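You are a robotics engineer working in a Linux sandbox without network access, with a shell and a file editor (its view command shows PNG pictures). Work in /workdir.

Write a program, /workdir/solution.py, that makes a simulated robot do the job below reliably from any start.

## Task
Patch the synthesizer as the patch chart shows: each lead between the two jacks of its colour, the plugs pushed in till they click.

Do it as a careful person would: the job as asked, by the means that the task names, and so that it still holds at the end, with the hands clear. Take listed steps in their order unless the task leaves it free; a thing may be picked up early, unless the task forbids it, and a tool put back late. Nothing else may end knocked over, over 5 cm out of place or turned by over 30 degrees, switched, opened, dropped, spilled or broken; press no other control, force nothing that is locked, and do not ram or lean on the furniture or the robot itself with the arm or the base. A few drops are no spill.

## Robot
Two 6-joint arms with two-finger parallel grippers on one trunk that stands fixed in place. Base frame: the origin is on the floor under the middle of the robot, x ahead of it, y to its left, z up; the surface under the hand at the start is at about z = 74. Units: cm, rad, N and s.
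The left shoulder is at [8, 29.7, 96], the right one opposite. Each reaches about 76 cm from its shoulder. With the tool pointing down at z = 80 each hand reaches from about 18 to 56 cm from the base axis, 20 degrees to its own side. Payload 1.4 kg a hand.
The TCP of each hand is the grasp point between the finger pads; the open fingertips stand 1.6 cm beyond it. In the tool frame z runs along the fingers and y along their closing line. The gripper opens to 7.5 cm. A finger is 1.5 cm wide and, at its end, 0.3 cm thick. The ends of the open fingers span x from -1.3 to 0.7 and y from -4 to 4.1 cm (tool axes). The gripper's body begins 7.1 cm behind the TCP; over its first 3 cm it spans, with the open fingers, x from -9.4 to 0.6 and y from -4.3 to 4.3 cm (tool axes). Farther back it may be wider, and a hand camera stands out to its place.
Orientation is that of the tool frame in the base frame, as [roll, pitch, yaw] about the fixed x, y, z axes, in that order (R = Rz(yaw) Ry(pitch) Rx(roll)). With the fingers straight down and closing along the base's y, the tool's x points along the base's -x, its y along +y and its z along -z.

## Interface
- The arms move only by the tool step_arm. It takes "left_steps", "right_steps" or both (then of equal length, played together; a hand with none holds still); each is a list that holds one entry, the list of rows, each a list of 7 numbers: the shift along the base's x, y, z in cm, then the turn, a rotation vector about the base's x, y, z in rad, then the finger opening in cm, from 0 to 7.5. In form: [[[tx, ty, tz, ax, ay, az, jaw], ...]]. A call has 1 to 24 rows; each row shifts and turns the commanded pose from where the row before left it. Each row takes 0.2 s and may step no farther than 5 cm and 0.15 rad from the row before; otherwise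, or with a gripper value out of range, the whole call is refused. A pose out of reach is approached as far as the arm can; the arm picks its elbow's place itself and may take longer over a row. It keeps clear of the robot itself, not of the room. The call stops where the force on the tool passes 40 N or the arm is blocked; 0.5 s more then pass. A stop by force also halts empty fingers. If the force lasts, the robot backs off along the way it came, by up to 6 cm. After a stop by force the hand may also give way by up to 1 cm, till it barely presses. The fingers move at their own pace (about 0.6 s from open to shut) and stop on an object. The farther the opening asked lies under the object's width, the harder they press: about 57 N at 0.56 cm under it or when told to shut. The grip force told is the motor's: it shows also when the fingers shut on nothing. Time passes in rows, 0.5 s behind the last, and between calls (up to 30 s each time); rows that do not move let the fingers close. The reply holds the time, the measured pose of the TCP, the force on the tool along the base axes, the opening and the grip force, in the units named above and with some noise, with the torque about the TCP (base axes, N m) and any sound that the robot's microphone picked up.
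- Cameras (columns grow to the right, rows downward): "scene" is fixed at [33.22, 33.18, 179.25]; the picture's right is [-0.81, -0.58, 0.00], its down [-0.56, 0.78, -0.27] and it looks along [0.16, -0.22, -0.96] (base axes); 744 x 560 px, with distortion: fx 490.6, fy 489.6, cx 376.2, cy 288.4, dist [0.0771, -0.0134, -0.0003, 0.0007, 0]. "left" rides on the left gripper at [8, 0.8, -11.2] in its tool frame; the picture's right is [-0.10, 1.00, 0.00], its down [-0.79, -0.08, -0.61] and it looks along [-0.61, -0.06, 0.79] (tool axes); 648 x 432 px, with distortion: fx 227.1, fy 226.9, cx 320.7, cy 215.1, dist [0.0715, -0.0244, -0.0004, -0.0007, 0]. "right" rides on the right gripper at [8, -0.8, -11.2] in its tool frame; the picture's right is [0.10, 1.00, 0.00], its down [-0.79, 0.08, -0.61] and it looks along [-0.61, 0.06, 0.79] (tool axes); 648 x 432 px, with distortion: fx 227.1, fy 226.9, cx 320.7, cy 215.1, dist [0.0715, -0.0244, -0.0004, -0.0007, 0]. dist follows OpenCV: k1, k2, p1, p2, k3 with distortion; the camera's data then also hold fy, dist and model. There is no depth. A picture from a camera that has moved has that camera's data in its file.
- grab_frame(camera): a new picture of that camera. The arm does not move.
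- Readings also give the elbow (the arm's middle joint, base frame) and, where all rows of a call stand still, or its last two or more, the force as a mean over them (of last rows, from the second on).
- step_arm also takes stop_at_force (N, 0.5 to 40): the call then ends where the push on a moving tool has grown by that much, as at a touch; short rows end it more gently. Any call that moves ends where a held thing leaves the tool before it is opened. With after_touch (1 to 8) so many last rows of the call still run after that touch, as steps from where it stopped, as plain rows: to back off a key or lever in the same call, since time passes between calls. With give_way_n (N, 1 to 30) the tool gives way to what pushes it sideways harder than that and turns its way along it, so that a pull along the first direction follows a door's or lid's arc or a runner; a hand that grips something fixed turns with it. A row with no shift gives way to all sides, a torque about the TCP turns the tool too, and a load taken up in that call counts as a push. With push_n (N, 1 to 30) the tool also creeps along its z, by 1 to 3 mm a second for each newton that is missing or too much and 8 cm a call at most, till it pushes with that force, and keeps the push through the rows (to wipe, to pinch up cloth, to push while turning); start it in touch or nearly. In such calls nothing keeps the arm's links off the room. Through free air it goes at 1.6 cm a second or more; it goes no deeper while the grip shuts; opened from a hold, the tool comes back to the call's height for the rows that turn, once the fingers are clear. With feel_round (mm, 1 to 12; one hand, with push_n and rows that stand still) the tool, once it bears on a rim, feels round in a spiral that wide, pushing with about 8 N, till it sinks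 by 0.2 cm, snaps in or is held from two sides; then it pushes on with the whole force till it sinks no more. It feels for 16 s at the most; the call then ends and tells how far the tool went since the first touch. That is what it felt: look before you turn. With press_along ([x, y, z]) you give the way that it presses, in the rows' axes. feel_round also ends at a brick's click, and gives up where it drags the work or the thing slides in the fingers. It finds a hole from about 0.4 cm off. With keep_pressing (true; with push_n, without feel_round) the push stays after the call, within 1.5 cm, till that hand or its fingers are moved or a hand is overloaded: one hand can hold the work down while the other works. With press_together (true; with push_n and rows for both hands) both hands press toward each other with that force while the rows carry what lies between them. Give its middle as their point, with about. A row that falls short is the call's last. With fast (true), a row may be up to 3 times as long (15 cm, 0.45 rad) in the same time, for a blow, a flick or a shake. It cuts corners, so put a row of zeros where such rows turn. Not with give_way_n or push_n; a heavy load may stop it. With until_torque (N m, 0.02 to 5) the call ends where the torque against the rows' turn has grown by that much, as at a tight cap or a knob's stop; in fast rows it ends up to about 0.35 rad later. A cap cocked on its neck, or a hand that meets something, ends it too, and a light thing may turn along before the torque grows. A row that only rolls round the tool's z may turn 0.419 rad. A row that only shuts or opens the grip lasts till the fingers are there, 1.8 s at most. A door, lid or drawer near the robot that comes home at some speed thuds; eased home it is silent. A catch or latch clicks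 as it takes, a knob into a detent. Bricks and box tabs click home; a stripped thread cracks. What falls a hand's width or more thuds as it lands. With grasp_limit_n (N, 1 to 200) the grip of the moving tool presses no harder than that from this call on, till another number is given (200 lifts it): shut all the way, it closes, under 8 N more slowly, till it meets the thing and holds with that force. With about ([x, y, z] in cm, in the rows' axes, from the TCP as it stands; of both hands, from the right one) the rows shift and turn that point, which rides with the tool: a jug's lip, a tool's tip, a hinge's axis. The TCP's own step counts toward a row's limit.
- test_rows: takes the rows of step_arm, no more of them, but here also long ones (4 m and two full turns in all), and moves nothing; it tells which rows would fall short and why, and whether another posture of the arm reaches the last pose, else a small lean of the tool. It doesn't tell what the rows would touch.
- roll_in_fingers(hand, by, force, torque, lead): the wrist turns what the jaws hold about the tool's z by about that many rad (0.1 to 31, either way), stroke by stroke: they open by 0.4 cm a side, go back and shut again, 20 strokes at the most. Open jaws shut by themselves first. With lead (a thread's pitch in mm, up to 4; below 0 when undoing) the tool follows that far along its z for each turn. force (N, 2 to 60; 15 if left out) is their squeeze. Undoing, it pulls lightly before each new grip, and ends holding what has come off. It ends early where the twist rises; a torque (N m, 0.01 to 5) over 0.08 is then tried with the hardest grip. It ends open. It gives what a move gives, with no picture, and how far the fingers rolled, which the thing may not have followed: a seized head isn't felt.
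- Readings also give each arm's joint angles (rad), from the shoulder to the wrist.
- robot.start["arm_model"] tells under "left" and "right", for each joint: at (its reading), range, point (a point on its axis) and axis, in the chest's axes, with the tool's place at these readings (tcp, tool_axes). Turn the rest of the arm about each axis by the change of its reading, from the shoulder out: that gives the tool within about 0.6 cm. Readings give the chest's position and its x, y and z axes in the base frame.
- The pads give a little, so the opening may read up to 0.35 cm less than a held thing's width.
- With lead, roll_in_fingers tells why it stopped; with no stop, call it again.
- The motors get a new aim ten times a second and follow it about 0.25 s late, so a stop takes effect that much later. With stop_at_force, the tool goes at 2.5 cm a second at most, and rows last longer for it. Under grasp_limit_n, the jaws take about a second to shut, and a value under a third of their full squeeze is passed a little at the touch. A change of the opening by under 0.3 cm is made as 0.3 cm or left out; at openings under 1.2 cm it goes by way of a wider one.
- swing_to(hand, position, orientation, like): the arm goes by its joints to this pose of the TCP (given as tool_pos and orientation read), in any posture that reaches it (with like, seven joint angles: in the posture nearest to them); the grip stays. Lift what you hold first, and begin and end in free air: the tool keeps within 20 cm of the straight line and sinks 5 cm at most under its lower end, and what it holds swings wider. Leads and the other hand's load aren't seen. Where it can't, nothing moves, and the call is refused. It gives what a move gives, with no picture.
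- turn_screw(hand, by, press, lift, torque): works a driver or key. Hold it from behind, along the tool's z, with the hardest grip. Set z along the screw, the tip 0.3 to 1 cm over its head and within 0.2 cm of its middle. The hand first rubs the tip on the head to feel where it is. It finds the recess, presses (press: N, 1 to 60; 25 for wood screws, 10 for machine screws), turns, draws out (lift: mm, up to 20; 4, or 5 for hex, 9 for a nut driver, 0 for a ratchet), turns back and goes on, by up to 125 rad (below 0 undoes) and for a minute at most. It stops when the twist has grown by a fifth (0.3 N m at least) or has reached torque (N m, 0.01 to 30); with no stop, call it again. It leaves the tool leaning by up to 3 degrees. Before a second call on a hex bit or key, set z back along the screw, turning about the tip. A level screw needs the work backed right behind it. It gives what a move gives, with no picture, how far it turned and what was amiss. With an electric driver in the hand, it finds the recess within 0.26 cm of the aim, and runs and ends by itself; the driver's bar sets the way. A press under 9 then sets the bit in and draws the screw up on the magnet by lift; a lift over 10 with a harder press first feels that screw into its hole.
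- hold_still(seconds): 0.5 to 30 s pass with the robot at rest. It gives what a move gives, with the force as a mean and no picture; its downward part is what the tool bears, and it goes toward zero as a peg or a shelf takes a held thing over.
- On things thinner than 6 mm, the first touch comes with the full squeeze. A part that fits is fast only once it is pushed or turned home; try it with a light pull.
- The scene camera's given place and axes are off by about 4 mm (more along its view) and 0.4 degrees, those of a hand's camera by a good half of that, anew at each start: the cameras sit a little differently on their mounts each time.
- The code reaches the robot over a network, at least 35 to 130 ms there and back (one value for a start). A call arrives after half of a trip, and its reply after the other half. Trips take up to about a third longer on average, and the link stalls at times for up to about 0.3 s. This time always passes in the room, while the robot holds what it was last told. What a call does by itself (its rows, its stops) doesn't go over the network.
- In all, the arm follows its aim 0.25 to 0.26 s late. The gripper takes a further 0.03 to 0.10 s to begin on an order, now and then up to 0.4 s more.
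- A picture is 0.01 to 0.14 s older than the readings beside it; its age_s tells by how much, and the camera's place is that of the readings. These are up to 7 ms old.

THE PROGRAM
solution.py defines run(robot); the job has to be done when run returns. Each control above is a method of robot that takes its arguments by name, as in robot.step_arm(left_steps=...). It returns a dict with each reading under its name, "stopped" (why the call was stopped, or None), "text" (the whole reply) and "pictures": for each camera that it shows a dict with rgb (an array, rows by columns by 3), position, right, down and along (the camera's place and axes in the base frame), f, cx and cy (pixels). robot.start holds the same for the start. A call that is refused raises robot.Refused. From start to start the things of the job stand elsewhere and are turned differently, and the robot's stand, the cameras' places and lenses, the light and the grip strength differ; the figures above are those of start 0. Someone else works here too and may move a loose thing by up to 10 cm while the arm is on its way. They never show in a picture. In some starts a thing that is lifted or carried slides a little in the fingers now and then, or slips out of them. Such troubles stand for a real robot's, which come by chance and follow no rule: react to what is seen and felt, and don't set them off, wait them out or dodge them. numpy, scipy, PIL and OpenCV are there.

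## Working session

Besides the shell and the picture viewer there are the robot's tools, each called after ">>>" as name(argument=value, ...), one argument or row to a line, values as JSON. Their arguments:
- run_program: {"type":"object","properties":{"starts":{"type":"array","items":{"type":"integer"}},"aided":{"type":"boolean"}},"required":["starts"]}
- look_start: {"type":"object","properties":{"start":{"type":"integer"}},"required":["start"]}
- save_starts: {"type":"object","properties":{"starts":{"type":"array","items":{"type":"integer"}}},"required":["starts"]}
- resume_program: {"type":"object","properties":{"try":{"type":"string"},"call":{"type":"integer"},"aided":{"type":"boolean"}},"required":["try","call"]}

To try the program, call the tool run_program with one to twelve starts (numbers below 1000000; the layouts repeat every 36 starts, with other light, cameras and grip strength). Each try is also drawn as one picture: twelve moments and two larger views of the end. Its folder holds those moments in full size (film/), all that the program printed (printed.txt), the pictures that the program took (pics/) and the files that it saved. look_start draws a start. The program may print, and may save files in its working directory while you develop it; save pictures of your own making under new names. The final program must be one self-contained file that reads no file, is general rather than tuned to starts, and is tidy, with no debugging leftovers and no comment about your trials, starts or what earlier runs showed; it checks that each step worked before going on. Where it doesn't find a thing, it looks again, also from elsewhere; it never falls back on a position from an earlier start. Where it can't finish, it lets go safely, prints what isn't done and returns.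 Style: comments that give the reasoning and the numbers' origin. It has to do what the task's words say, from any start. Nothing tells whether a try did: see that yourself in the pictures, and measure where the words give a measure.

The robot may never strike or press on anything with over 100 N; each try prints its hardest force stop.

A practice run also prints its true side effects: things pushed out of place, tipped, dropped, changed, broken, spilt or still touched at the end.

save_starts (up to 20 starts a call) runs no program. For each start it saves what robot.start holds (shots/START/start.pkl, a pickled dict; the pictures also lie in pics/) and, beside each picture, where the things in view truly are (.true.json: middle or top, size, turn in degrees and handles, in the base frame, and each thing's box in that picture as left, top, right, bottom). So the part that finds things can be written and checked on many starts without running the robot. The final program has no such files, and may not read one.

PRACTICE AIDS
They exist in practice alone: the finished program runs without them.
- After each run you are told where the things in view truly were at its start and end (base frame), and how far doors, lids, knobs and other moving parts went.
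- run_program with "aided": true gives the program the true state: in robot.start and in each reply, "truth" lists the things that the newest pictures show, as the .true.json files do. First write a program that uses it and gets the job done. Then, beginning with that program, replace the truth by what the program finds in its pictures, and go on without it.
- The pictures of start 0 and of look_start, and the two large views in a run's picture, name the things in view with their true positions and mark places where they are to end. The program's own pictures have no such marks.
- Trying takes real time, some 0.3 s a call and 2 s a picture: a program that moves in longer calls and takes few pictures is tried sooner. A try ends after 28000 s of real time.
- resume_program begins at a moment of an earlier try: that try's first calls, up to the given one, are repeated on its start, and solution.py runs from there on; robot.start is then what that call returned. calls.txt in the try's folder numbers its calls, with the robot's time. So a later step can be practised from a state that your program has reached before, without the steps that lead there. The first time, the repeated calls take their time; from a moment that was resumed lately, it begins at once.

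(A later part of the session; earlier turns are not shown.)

```bash
cd /workdir && cat src/h_job.py | tail -n +421; cat src/g_plan.py
```

```text
    def insert(self, hand, colour):
        rig, helper = self.rig, self.other(hand)
        jack = max((jack for jack in self.patch[colour] if jack not in self.seated),
                   key=lambda jack: norm(self.spot(jack) - shoulder(hand.name)))
        spot, heading = self.spot(jack), bearing(hand.name, self.spot(jack))
        if hand.pose.p[2] > 115 and helper.hold:
            rig.go({hand: Pose(spot + 45 * UP - 4 * level(heading), tool(heading, rad(80))),
                    helper: beside(helper, spot, 8, 106, 70)})
            rig.go({hand: placed(tool(heading, rad(45)), hand.plug.tip, spot + 19 * UP),
                    helper: beside(helper, spot, 12, 92, 35)})
        elif self.doubted:
            self.inspect(hand, colour, spot)
        aside = beside(helper, spot, 16, 87.5, 10) if helper.hold else waiting(helper)
        rig.go({hand: upright(hand, hand.plug, spot + 9 * UP), helper: aside})
        if not (self.follow_synthesizer(rig.look(hand)) or self.follow_synthesizer(rig.look())):
            raise Trouble('the jacks are not to be seen')
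        if norm(self.spot(jack) - spot) > 2:
            return
        self.doubted = True
        if not self.peck(hand, colour, self.spot(jack)):
            raise Trouble(f'the plug does not click into {jack_name(jack)}')
        self.seated[jack], self.doubted = colour, False
        rig.press(hand, 1, 4)
        self.release(hand, 2.8)
        # Up till the cable is out from between the fingers.
        clear = [hand.aim.shifted(16 * UP - back * level(heading)) for back in (0, 3, 6, 9)]
        rig.go({hand: first_reachable(hand, clear)}, speed=10)

    def check_seated(self, colour):
        """Strikes from the list the plugs that don't show in their jacks. While one hand holds a
        lead, the other looks only for that lead's first plug."""
        rig, free = self.rig, [hand for hand in self.hands if not hand.hold]
        shown = {jack: 0 for jack in self.seated if len(free) == 2 or self.seated[jack] == colour}
        if not (free and shown):
            return
        middle = np.mean([self.spot(jack) for jack in shown], 0)
        for hand in free:
            other = self.other(hand)
            if other.hold:
                rig.go({other: beside(other, middle, 15, 94, 20)})
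            else:
                park(rig, other)
            for pose in filter(None, (viewpoint(hand, middle, SIDE[hand.name] * twist, lean, 35)
                                      for twist, lean in ((0.3, 15), (0, 40), (-0.7, 30)))):
                rig.go({hand: pose}, straight=False, bows={hand: 4 * UP})
                self.follow_synthesizer(rig.look(hand))
                view = self.panel_view(hand)
                log('shown', {jack: round(standing(view, self.seated[jack], self.spot(jack)), 1) for jack in shown})
                shown = {jack: max(shown[jack], standing(view, self.seated[jack], self.spot(jack))) for jack in shown}
        loose = [jack for jack in shown if shown[jack] < 0.4]
        for jack in loose:
            print(f'the {self.seated.pop(jack)} plug has come out of {jack_name(jack)}')
        rig.popped = len(free) < 2 and not loose

    def unplug(self, colour):
        """Draws a lead's first plug again: its second one can be caught only while it hangs."""
        rig, hand = self.rig, self.inserters(colour)[0]
        jack = next(jack for jack in self.patch[colour] if jack in self.seated)
        grip, spot = barrel_grip(self.lean_for(hand, colour)), self.spot(jack) - PIN_LENGTH * UP
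        park(rig, self.other(hand))
        hand.jaw, hand.plug = 3, grip
        rig.go({hand: upright(hand, grip, spot + 20 * UP)}, straight=False, bows={hand: 8 * UP})
        rig.go({hand: upright(hand, grip, spot + 6 * UP)})
        hand.drift = SAME
        self.panel_view(hand)
        pose = upright(hand, grip, hand.drift.inverse().at(spot))
        rig.go({hand: pose}, speed=5)
        rig.settle(hand, pose, 0.15)
        rig.grip(hand, 0)
        if not between(hand.width, ON_BARREL):
            self.release(hand, 3)
            raise Trouble('the fingers missed the barrel')
        hand.hold = 'barrel'
        del self.seated[jack]
        popped = rig.popped
        rig.go({hand: hand.aim.shifted(7 * UP)}, speed=3)
        rig.popped = popped

    # ------------------------------------------------------------ one lead

    def step(self, colour):
        """Does what comes next for this lead, going by what the hands hold."""
        self.check_holds()
        holds = {hand.hold: hand for hand in self.hands}
        busy = self.busy()
        first_in = any(jack in self.seated for jack in self.patch[colour])
        inserters = self.inserters(colour)
        if not busy:
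            (self.unplug if first_in else self.pick)(colour)
        elif 'barrel' in holds and (first_in or 'pin' in holds):
            self.insert(holds['barrel'], colour)
        elif len(busy) == 2:
            self.let_go(holds.get('across') or inserters[0], colour)
        elif 'pin' in holds and (first_in or holds[None] in inserters):
            self.take(holds[None], colour)
        else:
            self.catch(busy[0], colour)

    def recover(self):
        """Finds out what the hands still hold and takes them clear of the work."""
        rig = self.rig
        rig.wait(1)
        for hand in self.hands:
            if not (hand.hold and hand.width > ON_PIN[0]):
                self.release(hand, max(hand.jaw, 3))
            pose = hand.pose.shifted(np.clip(93 - hand.pose.p[2], 0, 9) * UP)
            if hand.pose.p[2] < 92 and hand.leeway(pose) > 0.02:
                rig.move({hand: pose}, speed=8)

    def put_down(self, colour):
        """Lets one plug go: to hang from the other hand, to lie by the plug that is in, or on the table."""
        rig = self.rig
        hand = min(self.busy(), key=lambda hand: hand.hold == 'pin')
        spots = [self.spot(jack) for jack in self.patch[colour] if jack in self.seated]
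        try:
            if self.other(hand).hold:
                return self.let_go(hand, colour)
            park(rig, self.other(hand))
            if spots:
                rig.go({hand: beside(hand, spots[0], 13, 92, 10)})
            else:
                spot = self.panel.at([0, SIDE[hand.name] * (HALF + 8), TABLE - PANEL_Z])
                for lean, height in ((60, 40), (15, 7)):
                    R = tool(bearing(hand.name, spot), rad(lean))
                    rig.go({hand: placed(R, hand.plug.middle, spot + height * UP)}, speed=10)
        except Trouble as trouble:
            print(f'{colour} lead: {trouble}')
        self.release(hand, 5)
        park(rig, hand)

    def is_patched(self, colour):
        return all(jack in self.seated for jack in self.patch[colour])

    def patch_lead(self, colour):
        """Steps on till the lead is in. A step that fails thrice is undone by letting a plug go."""
        self.troubles = total = 0
        checked = False
        while not self.is_patched(colour):
            try:
                mark(self, colour)
                if self.rig.popped and not checked:
                    self.check_seated(colour)
                checked = self.rig.popped
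                self.step(colour)
                self.troubles = 0
            except Trouble as trouble:
                print(f'{colour} lead: {trouble}')
                self.troubles, total = self.troubles + 1, total + 1
                self.recover()
                if total > 8:
                    return
                if self.busy() and (self.troubles > 2 or isinstance(trouble, BadGrip)):
                    self.put_down(colour)
                    self.troubles = 0

    # ------------------------------------------------------------ the whole patch

    def open_leads(self):
        """Near rows first, so that no cable has sunk over a jack that is still to be used."""
        left = [colour for colour in self.patch if not self.is_patched(colour)]
        return sorted(left, key=lambda colour: (-sum(row for _, row in self.patch[colour]), colour == 'white'))

    def prepare(self):
        for last in (False, False, True):
            try:
                self.panel, self.face = survey(self.rig)
                self.patch = self.read_patch()
                return
            except Trouble as trouble:
                if last:
                    raise
                print(f'{trouble}; looking again')

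    def patch_all(self):
        tries = dict.fromkeys(self.patch, 0)
        while self.open_leads():
            colour = min(self.open_leads(), key=tries.get)
            tries[colour] += 1
            if tries[colour] > 3:
                return
            self.patch_lead(colour)
            while self.busy():
                self.put_down(colour)
            if self.rig.popped:
                self.check_seated(None)


def run(robot):
    job = Job(Rig(robot))
    try:
        job.prepare()
        job.patch_all()
    except (Trouble, robot.Refused) as trouble:
        print(f'stopped: {trouble}')
    park(job.rig)
    if not job.patch:
        print('not done: no lead is patched')
    for colour in job.open_leads():
        print(f'not done: the {colour} lead,', ' to '.join(jack_name(jack) for jack in job.patch[colour]))


# ---------------------------------------------------------------- grips and places
# A lying plug can only be gripped across, and so it can't be pushed in between its neighbours.
# The hands therefore regrip in the air: while one lets a plug hang by the cable, the other catches
# it by the pin and holds it out, and the first takes it by the barrel, from behind.

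Y = np.array([0., 1., 0.])
STATION_X, STATION_Y, STATION_Z = 45., 10., 117.    # a hanging plug's middle, in both arms' reach
CABLE, CABLE_BEND = 27.5, 1.2                       # as measured on hanging leads
SWING_DECAY = 8.                                    # s for a swing to shrink to 1/e
# Two places in the catching pose's frame for a close stereo pair: aside, and on the way in.
CATCH_STANDS = {name: np.array([[-3, 8. * side, -6], [-3, 0, -6]]) for name, side in SIDE.items()}


def by_tip(tip, way):
    return Plug(np.asarray(tip) - TO_MIDDLE * unit(way), way)


def pin_grip(slant=rad(27)):
    """The pin's end between the pads; slanted, the barrel stands clear of the widening fingers."""
    return by_tip([0.1, 0, -0.1], [np.cos(slant), 0, -np.sin(slant)])


def barrel_grip(lean):
    """The barrel's rear in the fingertips. At a lean of 25 degrees the hand is equally narrow
    before and behind the upright plug, and the fingertips end 0.7 cm above the panel."""
    way = np.array([np.sin(lean), 0, np.cos(lean)])
    return by_tip([-0.55, 0, 0] + 5.4 * way, way)


def flat(plug, midline=0.):
    """A plug in the tool frame as the shut pads must hold it: midway between them."""
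    return Plug(plug.middle * (1 - Y) + midline * Y, plug.way * (1 - Y))


def pivot_doubts(plug, axes):
    """A plug that is held by its pin may have been swivelled by its cable, about the fingers' y."""
    doubt, swivel = doubts([0.5, 0.35, 0.5], [0, 0.04, 0], axes, axes), 0.35 * np.cross(axes[:, 1], plug.way)
    doubt[:, 3] = np.r_[-4 * swivel, swivel]
    return doubt


def hanging(plug):
    """Where the other plug's middle hangs when this one is held."""
    rise = np.arcsin(np.clip(-plug.way[2], -1, 1))
    drop = CABLE - CABLE_BEND * (rise + np.pi / 2 + np.cos(rise)) + 2.7
    return plug.cable_end - 2. * plug.way * [1, 1, 0] - drop * UP


def first_reachable(hand, poses, leeway=0.06):
    return next((pose for pose in poses if hand.leeway(pose) > leeway), None) or max(poses, key=hand.leeway)


def offering(hand, twist):
    """The pose in which the hand lets the free plug hang at the station. A cable that would leave
    the held plug upward could fall to any side, so the hand then rolls it toward the middle."""
    spot = np.array([STATION_X, STATION_Y * SIDE[hand.name], STATION_Z])
    poses = []
    for share in (1, 0.7, 0.4, 0):
        R = tool(bearing(hand.name, spot) + share * twist, rad(112))
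        if hand.hold != 'barrel' and hand.plug.way[0] > 0:
            R = R @ rot_z(SIDE[hand.name] * rad(90))
        poses.append(Pose(spot - hanging(hand.plug.under(Pose(np.zeros(3), R))), R))
    return first_reachable(hand, poses)


def facing(hand, point, distance, heading, lean=84):
    """The hand's camera looks at the point past the fingers: nearly level, so that the wall is
    behind it, or from higher up where the wrist cannot bend so far."""
    camera = hand.mount.p + distance * unit([-0.2, 0, 1])
    return first_reachable(hand, [placed(tool(heading, rad(less)), camera, point) for less in range(lean, 20, -6)])


def plan_catch(hand, plug):
    """The pose that takes a hanging plug by its pin. A bent cable may tilt the plug by 50 degrees;
    the hand follows by its roll, and comes from a side where it need not lean far."""
    plans = []
    for slant in range(2, 43, 5):
        for aside in range(-75, 76, 15):
            side = level(bearing(hand.name, plug.middle) + rad(90 + aside))
            pose = plug.frame(side) * pin_grip(rad(slant)).frame(Y).inverse()
            lean = np.degrees(angle(pose.R[:, 2], -UP))
            if min(hand.leeway(pose * Pose(at, np.eye(3))) for at in (np.zeros(3), *CATCH_STANDS[hand.name])) > 0.08:
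                plans.append((((slant - 27) / 10) ** 2 + (aside / 40) ** 2 + ((lean - 105) / 30) ** 2, pose))
    if not plans:
        raise Trouble('the plug hangs out of reach')
    return min(plans, key=lambda plan: plan[0])[1]


def handover(taker, holder, place, grip, held):
    """Poses of both hands for passing the holder's plug to the taker near a place. The hands are
    level and some 120 degrees apart, where their fingers clear each other by about 1 cm; they
    are farther apart if the cable has swivelled the plug."""
    def room(hand, pose):
        return min(hand.leeway(pose), hand.leeway(pose.shifted(-6 * pose.R[:, 2])))

    more = max(0, np.arcsin(-held.way[2]) - rad(35))
    plans = []
    for out, inward in ((0, 0), (2, 2), (4, 4), (-4, 4), (-6, 8)):
        for swing in rad([0, 12, -12, 24, -24]):
            spot = place + [out, -inward * np.clip(place[1] / 15, -1, 1), 0]
            ahead = (bearing('left', spot) + bearing('right', spot)) / 2 + swing
            taking = Pose(spot, tool(ahead - SIDE[taker.name] * (rad(60) + more / 2), rad(80) + more / 3))
            frame = grip.under(taking).frame(taking.R[:, 1])
            poses = [frame * Pose(np.zeros(3), rot_z(a)) * held.frame(Y).inverse() for a in rad(np.arange(0, 360, 3))]
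            poses = sorted((pose for pose in poses if pose.R[:, 2] @ taking.R[:, 1] * SIDE[holder.name] < 0),
                           key=lambda pose: abs(pose.R[2, 2]))
            for giving in poses[:1 + int(30 * more):3]:
                plans.append((min(room(taker, taking), room(holder, giving)), taking, giving))
                if plans[-1][0] > 0.12:
                    return taking, giving
    return max(plans, key=lambda plan: plan[0])[1:]


def beside(hand, point, out, height, lean):
    """Where a hand holds the second plug while the other works at the point: the cable's end lies
    `out` cm aside and a little behind, at that height. Slack cable that lay higher or farther ahead
    could drape itself over the working hand, which would then draw the plug again as it leaves."""
    body, plans = hand_points(0.6), []
    for aside in range(50, 141, 10):
        away = bearing(OTHER[hand.name], point) + SIDE[hand.name] * rad(aside)
        end = np.r_[(point + out * level(away))[:2], height]
        for skew in range(0, 91, 15):
            for more in (0, 15, -15, 30, -30):
                R = tool(away + SIDE[hand.name] * rad(skew + 180), rad(max(lean + more, 5)))
                pose = placed(R, hand.plug.cable_end, end)
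                if hand.leeway(pose) > 0.08 and box_distance(pose.at(body), [0, -30, 0], [6, 30, 200]) > 7:
                    plans.append((((aside - 100) / 20) ** 2 + (skew / 35) ** 2 + (more / 25) ** 2, pose))
    if not plans:
        raise Trouble('there is no room for the second plug')
    return min(plans, key=lambda plan: plan[0])[1]


def waiting(hand):
    """Where an empty hand is out of the other's way."""
    return Pose([36, 34 * SIDE[hand.name], 108], tool(0, rad(45)))


def upright(hand, plug, tip, heading=None):
    """The pose that stands the held plug upright with its tip there; at the end of the arm's
    reach the plug may lean a little."""
    heading = bearing(hand.name, tip) if heading is None else heading
    lean = np.arctan2(plug.way[0], plug.way[2])
    return first_reachable(hand, [placed(tool(heading, lean + rad(more)), plug.tip, tip) for more in range(16)], 0.2)


def needed_lean(hand, points):
    """The least lean from 25 degrees on at which the hand reaches 5 cm above all these jacks."""
    for lean in rad(np.arange(25, 60)):
        if all(hand.leeway(placed(tool(bearing(hand.name, p), lean), barrel_grip(lean).tip, p + 5 * UP)) > 0.35
               for p in points):
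            break
    return lean


def hand_points(jaw):
    """Points on the gripper's outside, in the tool frame: fingers, plate, motor and camera."""
    corners = [finger_corners(jaw, side) for side in (1, -1)]
    fingers = [c[:4] + (c[4:] - c[:4]) * t for c in corners for t in (0, 0.15, 0.3, 0.5, 0.75, 1)]
    plate = [[x, y, -8.6] for x in (0.6, -4.4, -9.4) for y in (-4.3, 0, 4.3)]
    motor = [[-4.4 + 3.3 * np.cos(a), 3.3 * np.sin(a), z] for a in np.arange(6) for z in (-13, -19)]
    camera = [[x, y, z] for x in (4, 7.2, 10.2) for y in (-2, 2) for z in (-10.6, -13.6)]
    return np.vstack(fingers + [plate, motor, camera])


def box_distance(points, low, high):
    return np.linalg.norm(np.maximum(np.maximum(low - points, points - high), 0), axis=-1).min()


def room_for(points, panel, chart, seated):
    """How far the points are from the synthesizer with its knobs and plugs, and from the chart."""
    local = panel.local(points)
    return min([box_distance(local, [NEAR, -HALF, -6], [FAR, HALF, 0]),
                box_distance(local, [8.5, -13, 0], [FAR, 13, 2.5]),
                box_distance(chart.local(points), [0, -CARD_HALF, -12], [CARD_TOP, CARD_HALF, 0.5])]
               + [box_distance(local - jack_place(jack), [-1, -1, 0], [1, 1, 6]) for jack in seated])


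def pick_choices():
    """(cost, skew, lean, its direction from the bearing), cheapest first. A skew between the fingers
    and the plug turns the plug as they shut; a lean gives reach, at about 4 mm a degree."""
    leans = [(0, 0)] + [(lean, aside) for lean in range(5, 46, 5) for aside in (0, -30, 30, -60, 60)]
    return sorted((((skew / 22) ** 2 + (lean / 20) ** 2, rad(skew), rad(lean), rad(aside))
                   for skew in range(-40, 41, 10) for lean, aside in leans), key=lambda choice: choice[0])


PICK_CHOICES = pick_choices()
PICK_JAW, PICK_BACK = 2.8, 8.


def plan_pick(hand, plug, room):
    """The best grip across a lying plug's barrel: cost and pose; room(points) tells their clearance."""
    points = hand_points(PICK_JAW)
    along = np.arctan2(plug.way[1], plug.way[0])
    for cost, skew, lean, aside in PICK_CHOICES:
        for flip in (np.pi, 0):
            R = turn(np.cross(level(bearing(hand.name, plug.middle) + aside), UP) * lean) @ tool(along + flip + skew, 0)
            pose = placed(R, [0, 0, 1.05], plug.middle)
            # The lowest fingertip comes down to the surface that the plug lies on, no farther.
            under = plug.middle[2] - BARREL_RADIUS - pose.at(hand_points(1.4))[:, 2].min()
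            pose = pose.shifted(R[:, 2] * min(under, 0.1) / R[2, 2] * (under > 0))
            if min(hand.leeway(pose), hand.leeway(pose.shifted(-PICK_BACK * R[:, 2]))) < 0.1:
                continue
            body = pose.at(points)
            if body[points[:, 2] < -2, 2].min() > TABLE + 1.5 and room(body) > 1.2:
                return cost, pose
    return np.inf, None
```

```bash
cd /workdir && cat src/e_rig.py src/f_calib.py src/d_chart.py
```

```text
# ---------------------------------------------------------------- the robot

class Trouble(Exception):
    """A step did not work; the caller sorts things out and tries again."""


class BadGrip(Trouble):
    """Trying again is no use till the plug has been gripped anew."""


class Hand:
    def __init__(self, name, start):
        self.name = name
        self.offsets = np.zeros(6)    # true joint angles minus those read
        self.read(start)
        self.command = self.reading
        self.jaw = 7.5
        self.given_mount = self.reading.inverse() * View(start['pictures'][name]).pose
        self.mount = self.given_mount
        self.drift = SAME             # what is left of the pose's error, as last seen on the panel
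        self.midline = 0.             # the y at which its camera sees the middle between the pads
        self.plug = None              # the held plug, in the tool frame
        self.hold = None              # how it is held: 'across', 'pin' or 'barrel'

    def read(self, reply):
        n = self.name
        self.reading = Pose(reply[n + '_tool_pos'],
                            Rotation.from_euler('xyz', reply[n + '_orientation']).as_matrix())
        self.width = reply[n + '_grip_width']
        self.force = np.array(reply.get(n + '_mean force', reply[n + '_ft_force']), float)

    def true(self, reading):
        return forward(self.name, joints(self.name, reading) + self.offsets)[0]

    def angles(self, pose, within_limits=False):
        q = joints(self.name, pose) - self.offsets
        return np.clip(q, LIMITS[:, 0] + 0.01, LIMITS[:, 1] - 0.01) if within_limits else q

    def leeway(self, pose):
        return leeway(self.angles(pose))

    @property
    def pose(self):
        return self.true(self.reading)

    @property
    def aim(self):
        return self.true(self.command)


def pace(rows, gently):
    """Each row's share of a way, less at the start and the stop."""
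    t = (np.arange(rows) + .5) / rows
    speed = np.sin(np.pi * t) ** 2 if gently else np.minimum(1, 4.5 * np.minimum(t, 1 - t))
    return speed / speed.sum()


class Rig:
    """Moves the hands by their true poses and takes pictures with their true camera poses."""

    def __init__(self, robot):
        self.robot = robot
        self.hands = {name: Hand(name, robot.start) for name in SIDE}
        self.scene_pose = View(robot.start['pictures']['scene']).pose
        self.grey = dict.fromkeys(robot.start['pictures'], (0., 0.1))    # each camera's white balance
        self.heard = ''
        self.popped = False    # whether a plug has been heard to come out

    def note(self, reply):
        for hand in self.hands.values():
            hand.read(reply)
        self.heard = str(reply.get('heard', ''))
        self.popped |= 'pop' in self.heard
        self.short = any('out of reach' in key for key in reply)
        self.stopped = reply['stopped']
        return reply

    def send(self, paths, **options):
        """Plays true poses, one a row, for one or both hands. True if all rows were played."""
        count = len(next(iter(paths.values())))
        for first in range(0, count, 24):
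            steps = {}
            for hand, path in paths.items():
                rows = []
                for pose in path[first:first + 24]:
                    command = forward(hand.name, hand.angles(pose, True))[0]
                    step = hand.command.to(command)
                    step *= min(1, 4.95 / max(norm(step[:3]), 1e-9), 0.148 / max(norm(step[3:]), 1e-9))
                    hand.command = hand.command.nudged(step)
                    rows.append([*map(float, step), float(hand.jaw)])
                steps[hand.name + '_steps'] = [rows]
            self.note(self.robot.step_arm(**steps, **options))
            cut = bool(self.stopped or self.short)
            for hand in paths:
                if cut or norm(hand.command.p - hand.reading.p) > 1.5 and 'push_n' not in options:
                    hand.command = hand.reading
            if cut:
                return False
        return True

    def move(self, goals, speed=20., straight=True, gently=False, bows=None, **options):
        """Goes to the goals {hand: pose} at a mean speed in cm/s, on straight lines or by the joints,
        bowed aside by bows {hand: shift}. Gently, each call starts and stops smoothly and lasts
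        three swings of a hanging plug."""
        ways = {hand: self.way(hand, hand.aim, goal, straight, (bows or {}).get(hand, np.zeros(3)))
                for hand, goal in goals.items()}
        peak, rows = 2. if gently else 1.3, 1
        for way in ways.values():
            poses = [way(t) for t in np.linspace(0, 1, 9)]
            steps = np.array([a.to(b) for a, b in zip(poses, poses[1:])])
            length, swing = 8 * np.linalg.norm(steps.reshape(-1, 2, 3), axis=2).max(0)
            rows = max(rows, int(np.ceil(max(length / (0.2 * speed), peak * length / 4.8, peak * swing / 0.14))))
        calls = -(-rows // 24)
        rows = max(-(-rows // calls), 18 if gently else 1)
        shares = np.cumsum(pace(rows, gently))
        return all(self.send({hand: [way((k + t) / calls) for t in shares] for hand, way in ways.items()},
                             **options) for k in range(calls))

    def go(self, goals, **options):
        if not self.move(goals, **options):
            raise Trouble(f'a move fell short ({self.stopped or "out of reach"})')

    @staticmethod
    def way(hand, start, goal, straight, bow):
        """The pose at each share of the way: on a line where the arm can follow it, else by the joints."""
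        if hand.leeway(goal) < 0.01:
            raise Trouble(f'the {hand.name} hand cannot reach {np.round(goal.p)}')
        step = start.to(goal)
        a, b = joints(hand.name, start), joints(hand.name, goal)

        def line(t):
            return start.nudged(step * t).shifted(4 * t * (1 - t) * bow)

        def arc(t):
            pose = forward(hand.name, a + (b - a) * t)[0].shifted(4 * t * (1 - t) * bow)
            return forward(hand.name, hand.angles(pose, True) + hand.offsets)[0]

        if straight and all(hand.leeway(line(t)) > 0.01 for t in np.linspace(0.1, 0.9, 9)):
            return line
        return arc

    def settle(self, hand, goal, within=0.12, tries=2):
        """Friction leaves the hand short of its aim: aims beyond by what is missing."""
        for _ in range(tries):
            error = hand.pose.to(goal)
            if norm(error[:3]) < within:
                break
            self.send({hand: [hand.aim.nudged(0.8 * error)]})

    def grip(self, hand, jaw):
        hand.jaw = jaw
        self.send({hand: [hand.aim] * 2})

    def press(self, hand, force, rows):
        """Pushes straight down; the robot then leaves its aim below the hand, by 1 cm for 15 N."""
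        self.send({hand: [hand.aim] * rows}, push_n=force, press_along=[0, 0, -1])
        if not self.stopped:
            hand.command = hand.command.shifted((hand.reading.p[2] - hand.command.p[2] - force / 15) * UP)

    def wait(self, seconds):
        self.note(self.robot.hold_still(seconds=float(np.clip(seconds, 0.5, 30))))

    def look(self, hand=None):
        name = hand.name if hand else 'scene'
        view = View(self.robot.grab_frame(camera=name)['pictures'][name])
        view.grey = self.grey[name]
        if hand is None:
            return view.moved(self.scene_pose)
        view.hand, view.jaw = hand, hand.width
        view.reading = view.pose * hand.given_mount.inverse()
        view.tool = hand.true(view.reading)
        return view.moved(view.tool * hand.mount)


# ---------------------------------------------------------------- calibration

def calibrate(rig, panel, sightings):
    """Fits the joints' zero errors, the cameras' mounts and the synthesizer's place to sightings
    (view, points, pixels) of its jacks. Gives the panel's pose and each sighting's misfit in pixels."""
    # The doubts are those that the robot's description gives for joints and cameras.
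    arm = np.r_[rad([1.5, 1, 1, 3.5, 3.5, 3.5]), [0.2] * 3, [rad(0.25)] * 3]
    doubt = np.r_[arm, arm, [0.4, 0.4, 0.8], [rad(0.4)] * 3, [3, 3, 0.1, 0.15]]
    scene = View(rig.robot.start['pictures']['scene']).pose
    hands = list(rig.hands.values())
    angles = [joints(v.hand.name, v.reading) if v.hand else None for v, _, _ in sightings]
    yaw = np.arctan2(panel.R[1, 0], panel.R[0, 0])

    def unpack(z):
        x = z * doubt
        arms = {h: (x[12 * k:12 * k + 6], h.given_mount.nudged(x[12 * k + 6:12 * k + 12]))
                for k, h in enumerate(hands)}
        return arms, scene.nudged(x[24:30]), panel_pose(panel.p[0] + x[30], panel.p[1] + x[31],
                                                        yaw + x[32], PANEL_Z + x[33])

    def errors(z):
        arms, scene_pose, place = unpack(z)
        for (view, points, pixels), q in zip(sightings, angles):
            pose = scene_pose
            if q is not None:
                offsets, mount = arms[view.hand]
                pose = forward(view.hand.name, q + offsets)[0] * mount
            yield view.moved(pose).pixel(place.at(points)) - pixels

    def misfit(z):
        # The play of the joints, about 1 mm, shifts all jacks of a picture alike: 1 pixel.
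        parts = [np.r_[((e - e.mean(0)) / 0.6).ravel(), e.mean(0) / (0.8 if q is not None else 0.2)]
                 for e, q in zip(errors(z), angles)]
        return np.concatenate(parts + [z])

    z = least_squares(misfit, np.zeros(len(doubt)), loss='soft_l1', f_scale=2., max_nfev=25).x
    arms, rig.scene_pose, place = unpack(z)
    for hand in hands:
        hand.offsets, hand.mount = arms[hand]
    return place, [float(np.sqrt((e ** 2).sum(1).mean())) for e in errors(z)]


def viewpoint(hand, target, heading, lean, distance):
    """A tool pose whose camera has the target amid the part of its picture that the gripper leaves
    free, as near as the arm can get to the wished lean and distance."""
    for more in range(0, 12):
        R = tool(bearing(hand.name, target) + heading * (1 - more / 14), rad(lean + 3 * more))
        pose = placed(R, hand.mount.p, target - R @ unit([-0.27, 0, 1]) * (distance + 0.7 * more))
        if hand.leeway(pose) > 0.1 and min(pose.p[2], pose.at(hand.mount.p)[2]) > PANEL_Z + 7:
            return pose
    return None


def parking(hand):
    s = SIDE[hand.name]
    return Pose([12, 50 * s, 100], tool(s * rad(60), rad(15)))


def lookout(hand, x, y, lean):
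    """A pose from which the hand's camera, about 40 cm up, overlooks the table."""
    p = np.array([x, y * SIDE[hand.name], 102.])
    poses = [Pose(p, tool(0.3 * bearing(hand.name, p), rad(lean + more))) for more in range(0, 30, 3)]
    return next((pose for pose in poses if hand.leeway(pose) > 0.1), poses[-1])


def park(rig, *hands):
    away = {hand: parking(hand) for hand in hands or rig.hands.values() if norm(hand.aim.p - parking(hand).p) > 2}
    if away:
        rig.move(away, speed=30, straight=False, bows={hand: max(0, 112 - hand.aim.p[2]) * 0.6 * UP for hand in away})


def find_synthesizer(rig):
    """Its rough pose, from the scene camera or else from the hands' cameras."""
    park(rig)
    score, panel = search_panel(rig.look())
    for hand in rig.hands.values():
        for lean in (5, 20):
            if score < 0.55:
                rig.move({hand: lookout(hand, 34, 8, lean)}, straight=False)
                score, panel = max((score, panel), search_panel(rig.look(hand)), key=lambda found: found[0])
        park(rig)
    if score < 0.35:
        raise Trouble('the synthesizer is not to be seen')
    return panel


def survey(rig):
    """Finds the synthesizer and calibrates the arms and the cameras on its jacks.
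    Gives its pose and its face, as the median of all pictures."""
    panel = find_synthesizer(rig)
    scene = rig.look()
    scene.grey = rig.grey['scene'] = table_chroma(scene, panel)
    seen = fit_panel(scene, panel, (1., 0.005))
    sightings, faces = [(scene,) + seen[1:]] if whole(seen) else [], []
    for hand in rig.hands.values():
        taken = 0
        for heading, lean, distance in ((0, 5, 33), (0, 25, 22), (0.8, 15, 27), (0.5, 50, 30),
                                        (-0.5, 50, 30), (-0.8, 15, 27)):
            pose = viewpoint(hand, panel.at([1.5, 0, 0]), heading * SIDE[hand.name], lean, distance)
            if pose is None:
                continue
            rig.move({hand: pose}, speed=30, straight=False)
            view = rig.look(hand)
            aimed = view if taken else aim_roughly(view, panel)
            if not taken:
                aimed.grey = rig.grey[hand.name] = table_chroma(aimed, panel)
            seen = fit_panel(aimed, panel, (2., 0.1))
            if whole(seen) or taken and seen and len(seen[1]) >= 8:
                sightings.append((view,) + seen[1:])
                faces.append(panel_detail(seen[0], panel))
                taken += 1
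                panel, misfits = calibrate(rig, panel, sightings)
        park(rig)
        if taken < 3:
            raise Trouble(f'the {hand.name} camera does not make out the jacks')
    log('misfits', np.round(misfits, 1), [len(s[1]) for s in sightings])
    if max(misfits) > 3:
        raise Trouble('the sightings of the synthesizer disagree')
    return panel, np.median(faces, 0)


# ---------------------------------------------------------------- the chart
# Chart frame: origin amid the card's lower edge, x up the card, y to the left. As measured on
# rectified pictures, the card is 30 by 42 cm, leans at 60 degrees and draws the jacks as discs
# of 2 cm, 6.52 by 4.45 cm apart.

CARD_TOP, CARD_HALF, CARD_LEAN = 30., 21., rad(60)


def disc_place(jack):
    return np.array([17.1 + 4.45 * (1 - jack[1]), 6.52 * (2.5 - jack[0]), 0.])


def chart_drawing(scale):
    """The card without its colours: a grey field in columns, the discs' rims and holes, the key."""
    k = 20
    image = np.full((int((CARD_TOP + 2) * k), int((2 * CARD_HALF + 2) * k)), 125, np.uint8)

    def box(x0, x1, y0, y1, grey):
        cv2.rectangle(image, px(x0, y0), px(x1, y1), grey, -1)

    def px(x, y):
        return int(round((CARD_HALF + 1 - y) * k - .5)), int(round((CARD_TOP + 1 - x) * k - .5))

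    box(0, CARD_TOP, -CARD_HALF, CARD_HALF, 200)
    box(27.6, 29.4, -7.8, 19.6, 110)
    box(8.9, 27.1, -19.7, 19.7, 160)
    for x in (1.7, 3.6, 5.45, 7.3):
        for y in (18.85, -1.25):
            box(x - 0.7, x + 0.7, y - 1, y + 1, 100)
            box(x - 0.45, x + 0.45, y - 15, y - 1.5, 120)
    for col, row in GRID:
        x, y, _ = disc_place((col, row))
        word = 0.3 * len(LABELS[row][col])
        cv2.circle(image, px(x, y), k, 100, -1)
        cv2.circle(image, px(x, y), int(0.35 * k), 40, -1)
        box(x - 1.95, x - 1.3, y - word, y + word, 110)
        if row == 0:
            box(24.9, 26.1, y - 2.1, y + 2.1, 100)
    return cv2.resize(image, None, fx=scale / k, fy=scale / k, interpolation=cv2.INTER_AREA)


def search_chart(view, panel):
    """The chart behind the synthesizer: correlation and pose."""
    grey = cv2.GaussianBlur(cv2.cvtColor(view.rgb, cv2.COLOR_RGB2GRAY), (0, 0), 0.7)

    def trial(foot, yaw, scale, template):
        frame = Pose(foot, rot_z(yaw) @ rot_y(-CARD_LEAN))
        image = view.plan(frame, (CARD_TOP + 3.5, CARD_HALF + 21), (CARD_TOP + 7, 2 * CARD_HALF + 42), scale, grey)
        score, row, col = best_match(detail(image, 0.6, 1.5 * scale), template)
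        return score, yaw, Pose(frame.at([2.5 - row / scale, 20 - col / scale, 0]), frame.R)

    template = detail(chart_drawing(2), 0.7, 3)
    best = max((trial([x, panel.p[1], TABLE], yaw, 2, template) for x in np.arange(panel.p[0] + 10, 82, 2)
                for yaw in rad(np.arange(-32, 33, 4))), key=lambda found: found[0])
    template = detail(chart_drawing(4), 0.8, 6)
    for step in (1, 0.5, 0.25):
        _, yaw, pose = best
        best = max((trial([pose.p[0] + dx * step, pose.p[1], TABLE], yaw + rad(dy) * step, 4, template)
                    for dx in (-1, 0, 1) for dy in (-2, 0, 2)), key=lambda found: found[0])
    return best[0], best[2]


def read_chart(view, chart):
    """{colour: its two jacks}, or None unless each colour on the card marks just two discs."""
    tone = tones(view.rgb)
    ring = np.array([0.62 * level(a) for a in np.arange(16) * np.pi / 8])
    marked = {}
    for jack in GRID:
        uv = view.pixel(chart.at(disc_place(jack) + np.vstack([ring, 2.6 * ring])))
        if not view.inside(uv).all():
            return None
        inner, outer = probe(tone, uv[None])[0].reshape(2, -1, 3)
        # The grey field round a disc is its white balance; unused discs are grey, too.
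        disc = np.median(inner, 0) - np.percentile(outer, [70, 50, 50], axis=0).diagonal()
        colour = hue_of(disc[1:] + HUES['white'])
        if colour != 'white' or disc[0] > 0.045:
            marked.setdefault(colour, []).append(jack)
    return marked if marked and all(len(jacks) == 2 for jacks in marked.values()) else None
```

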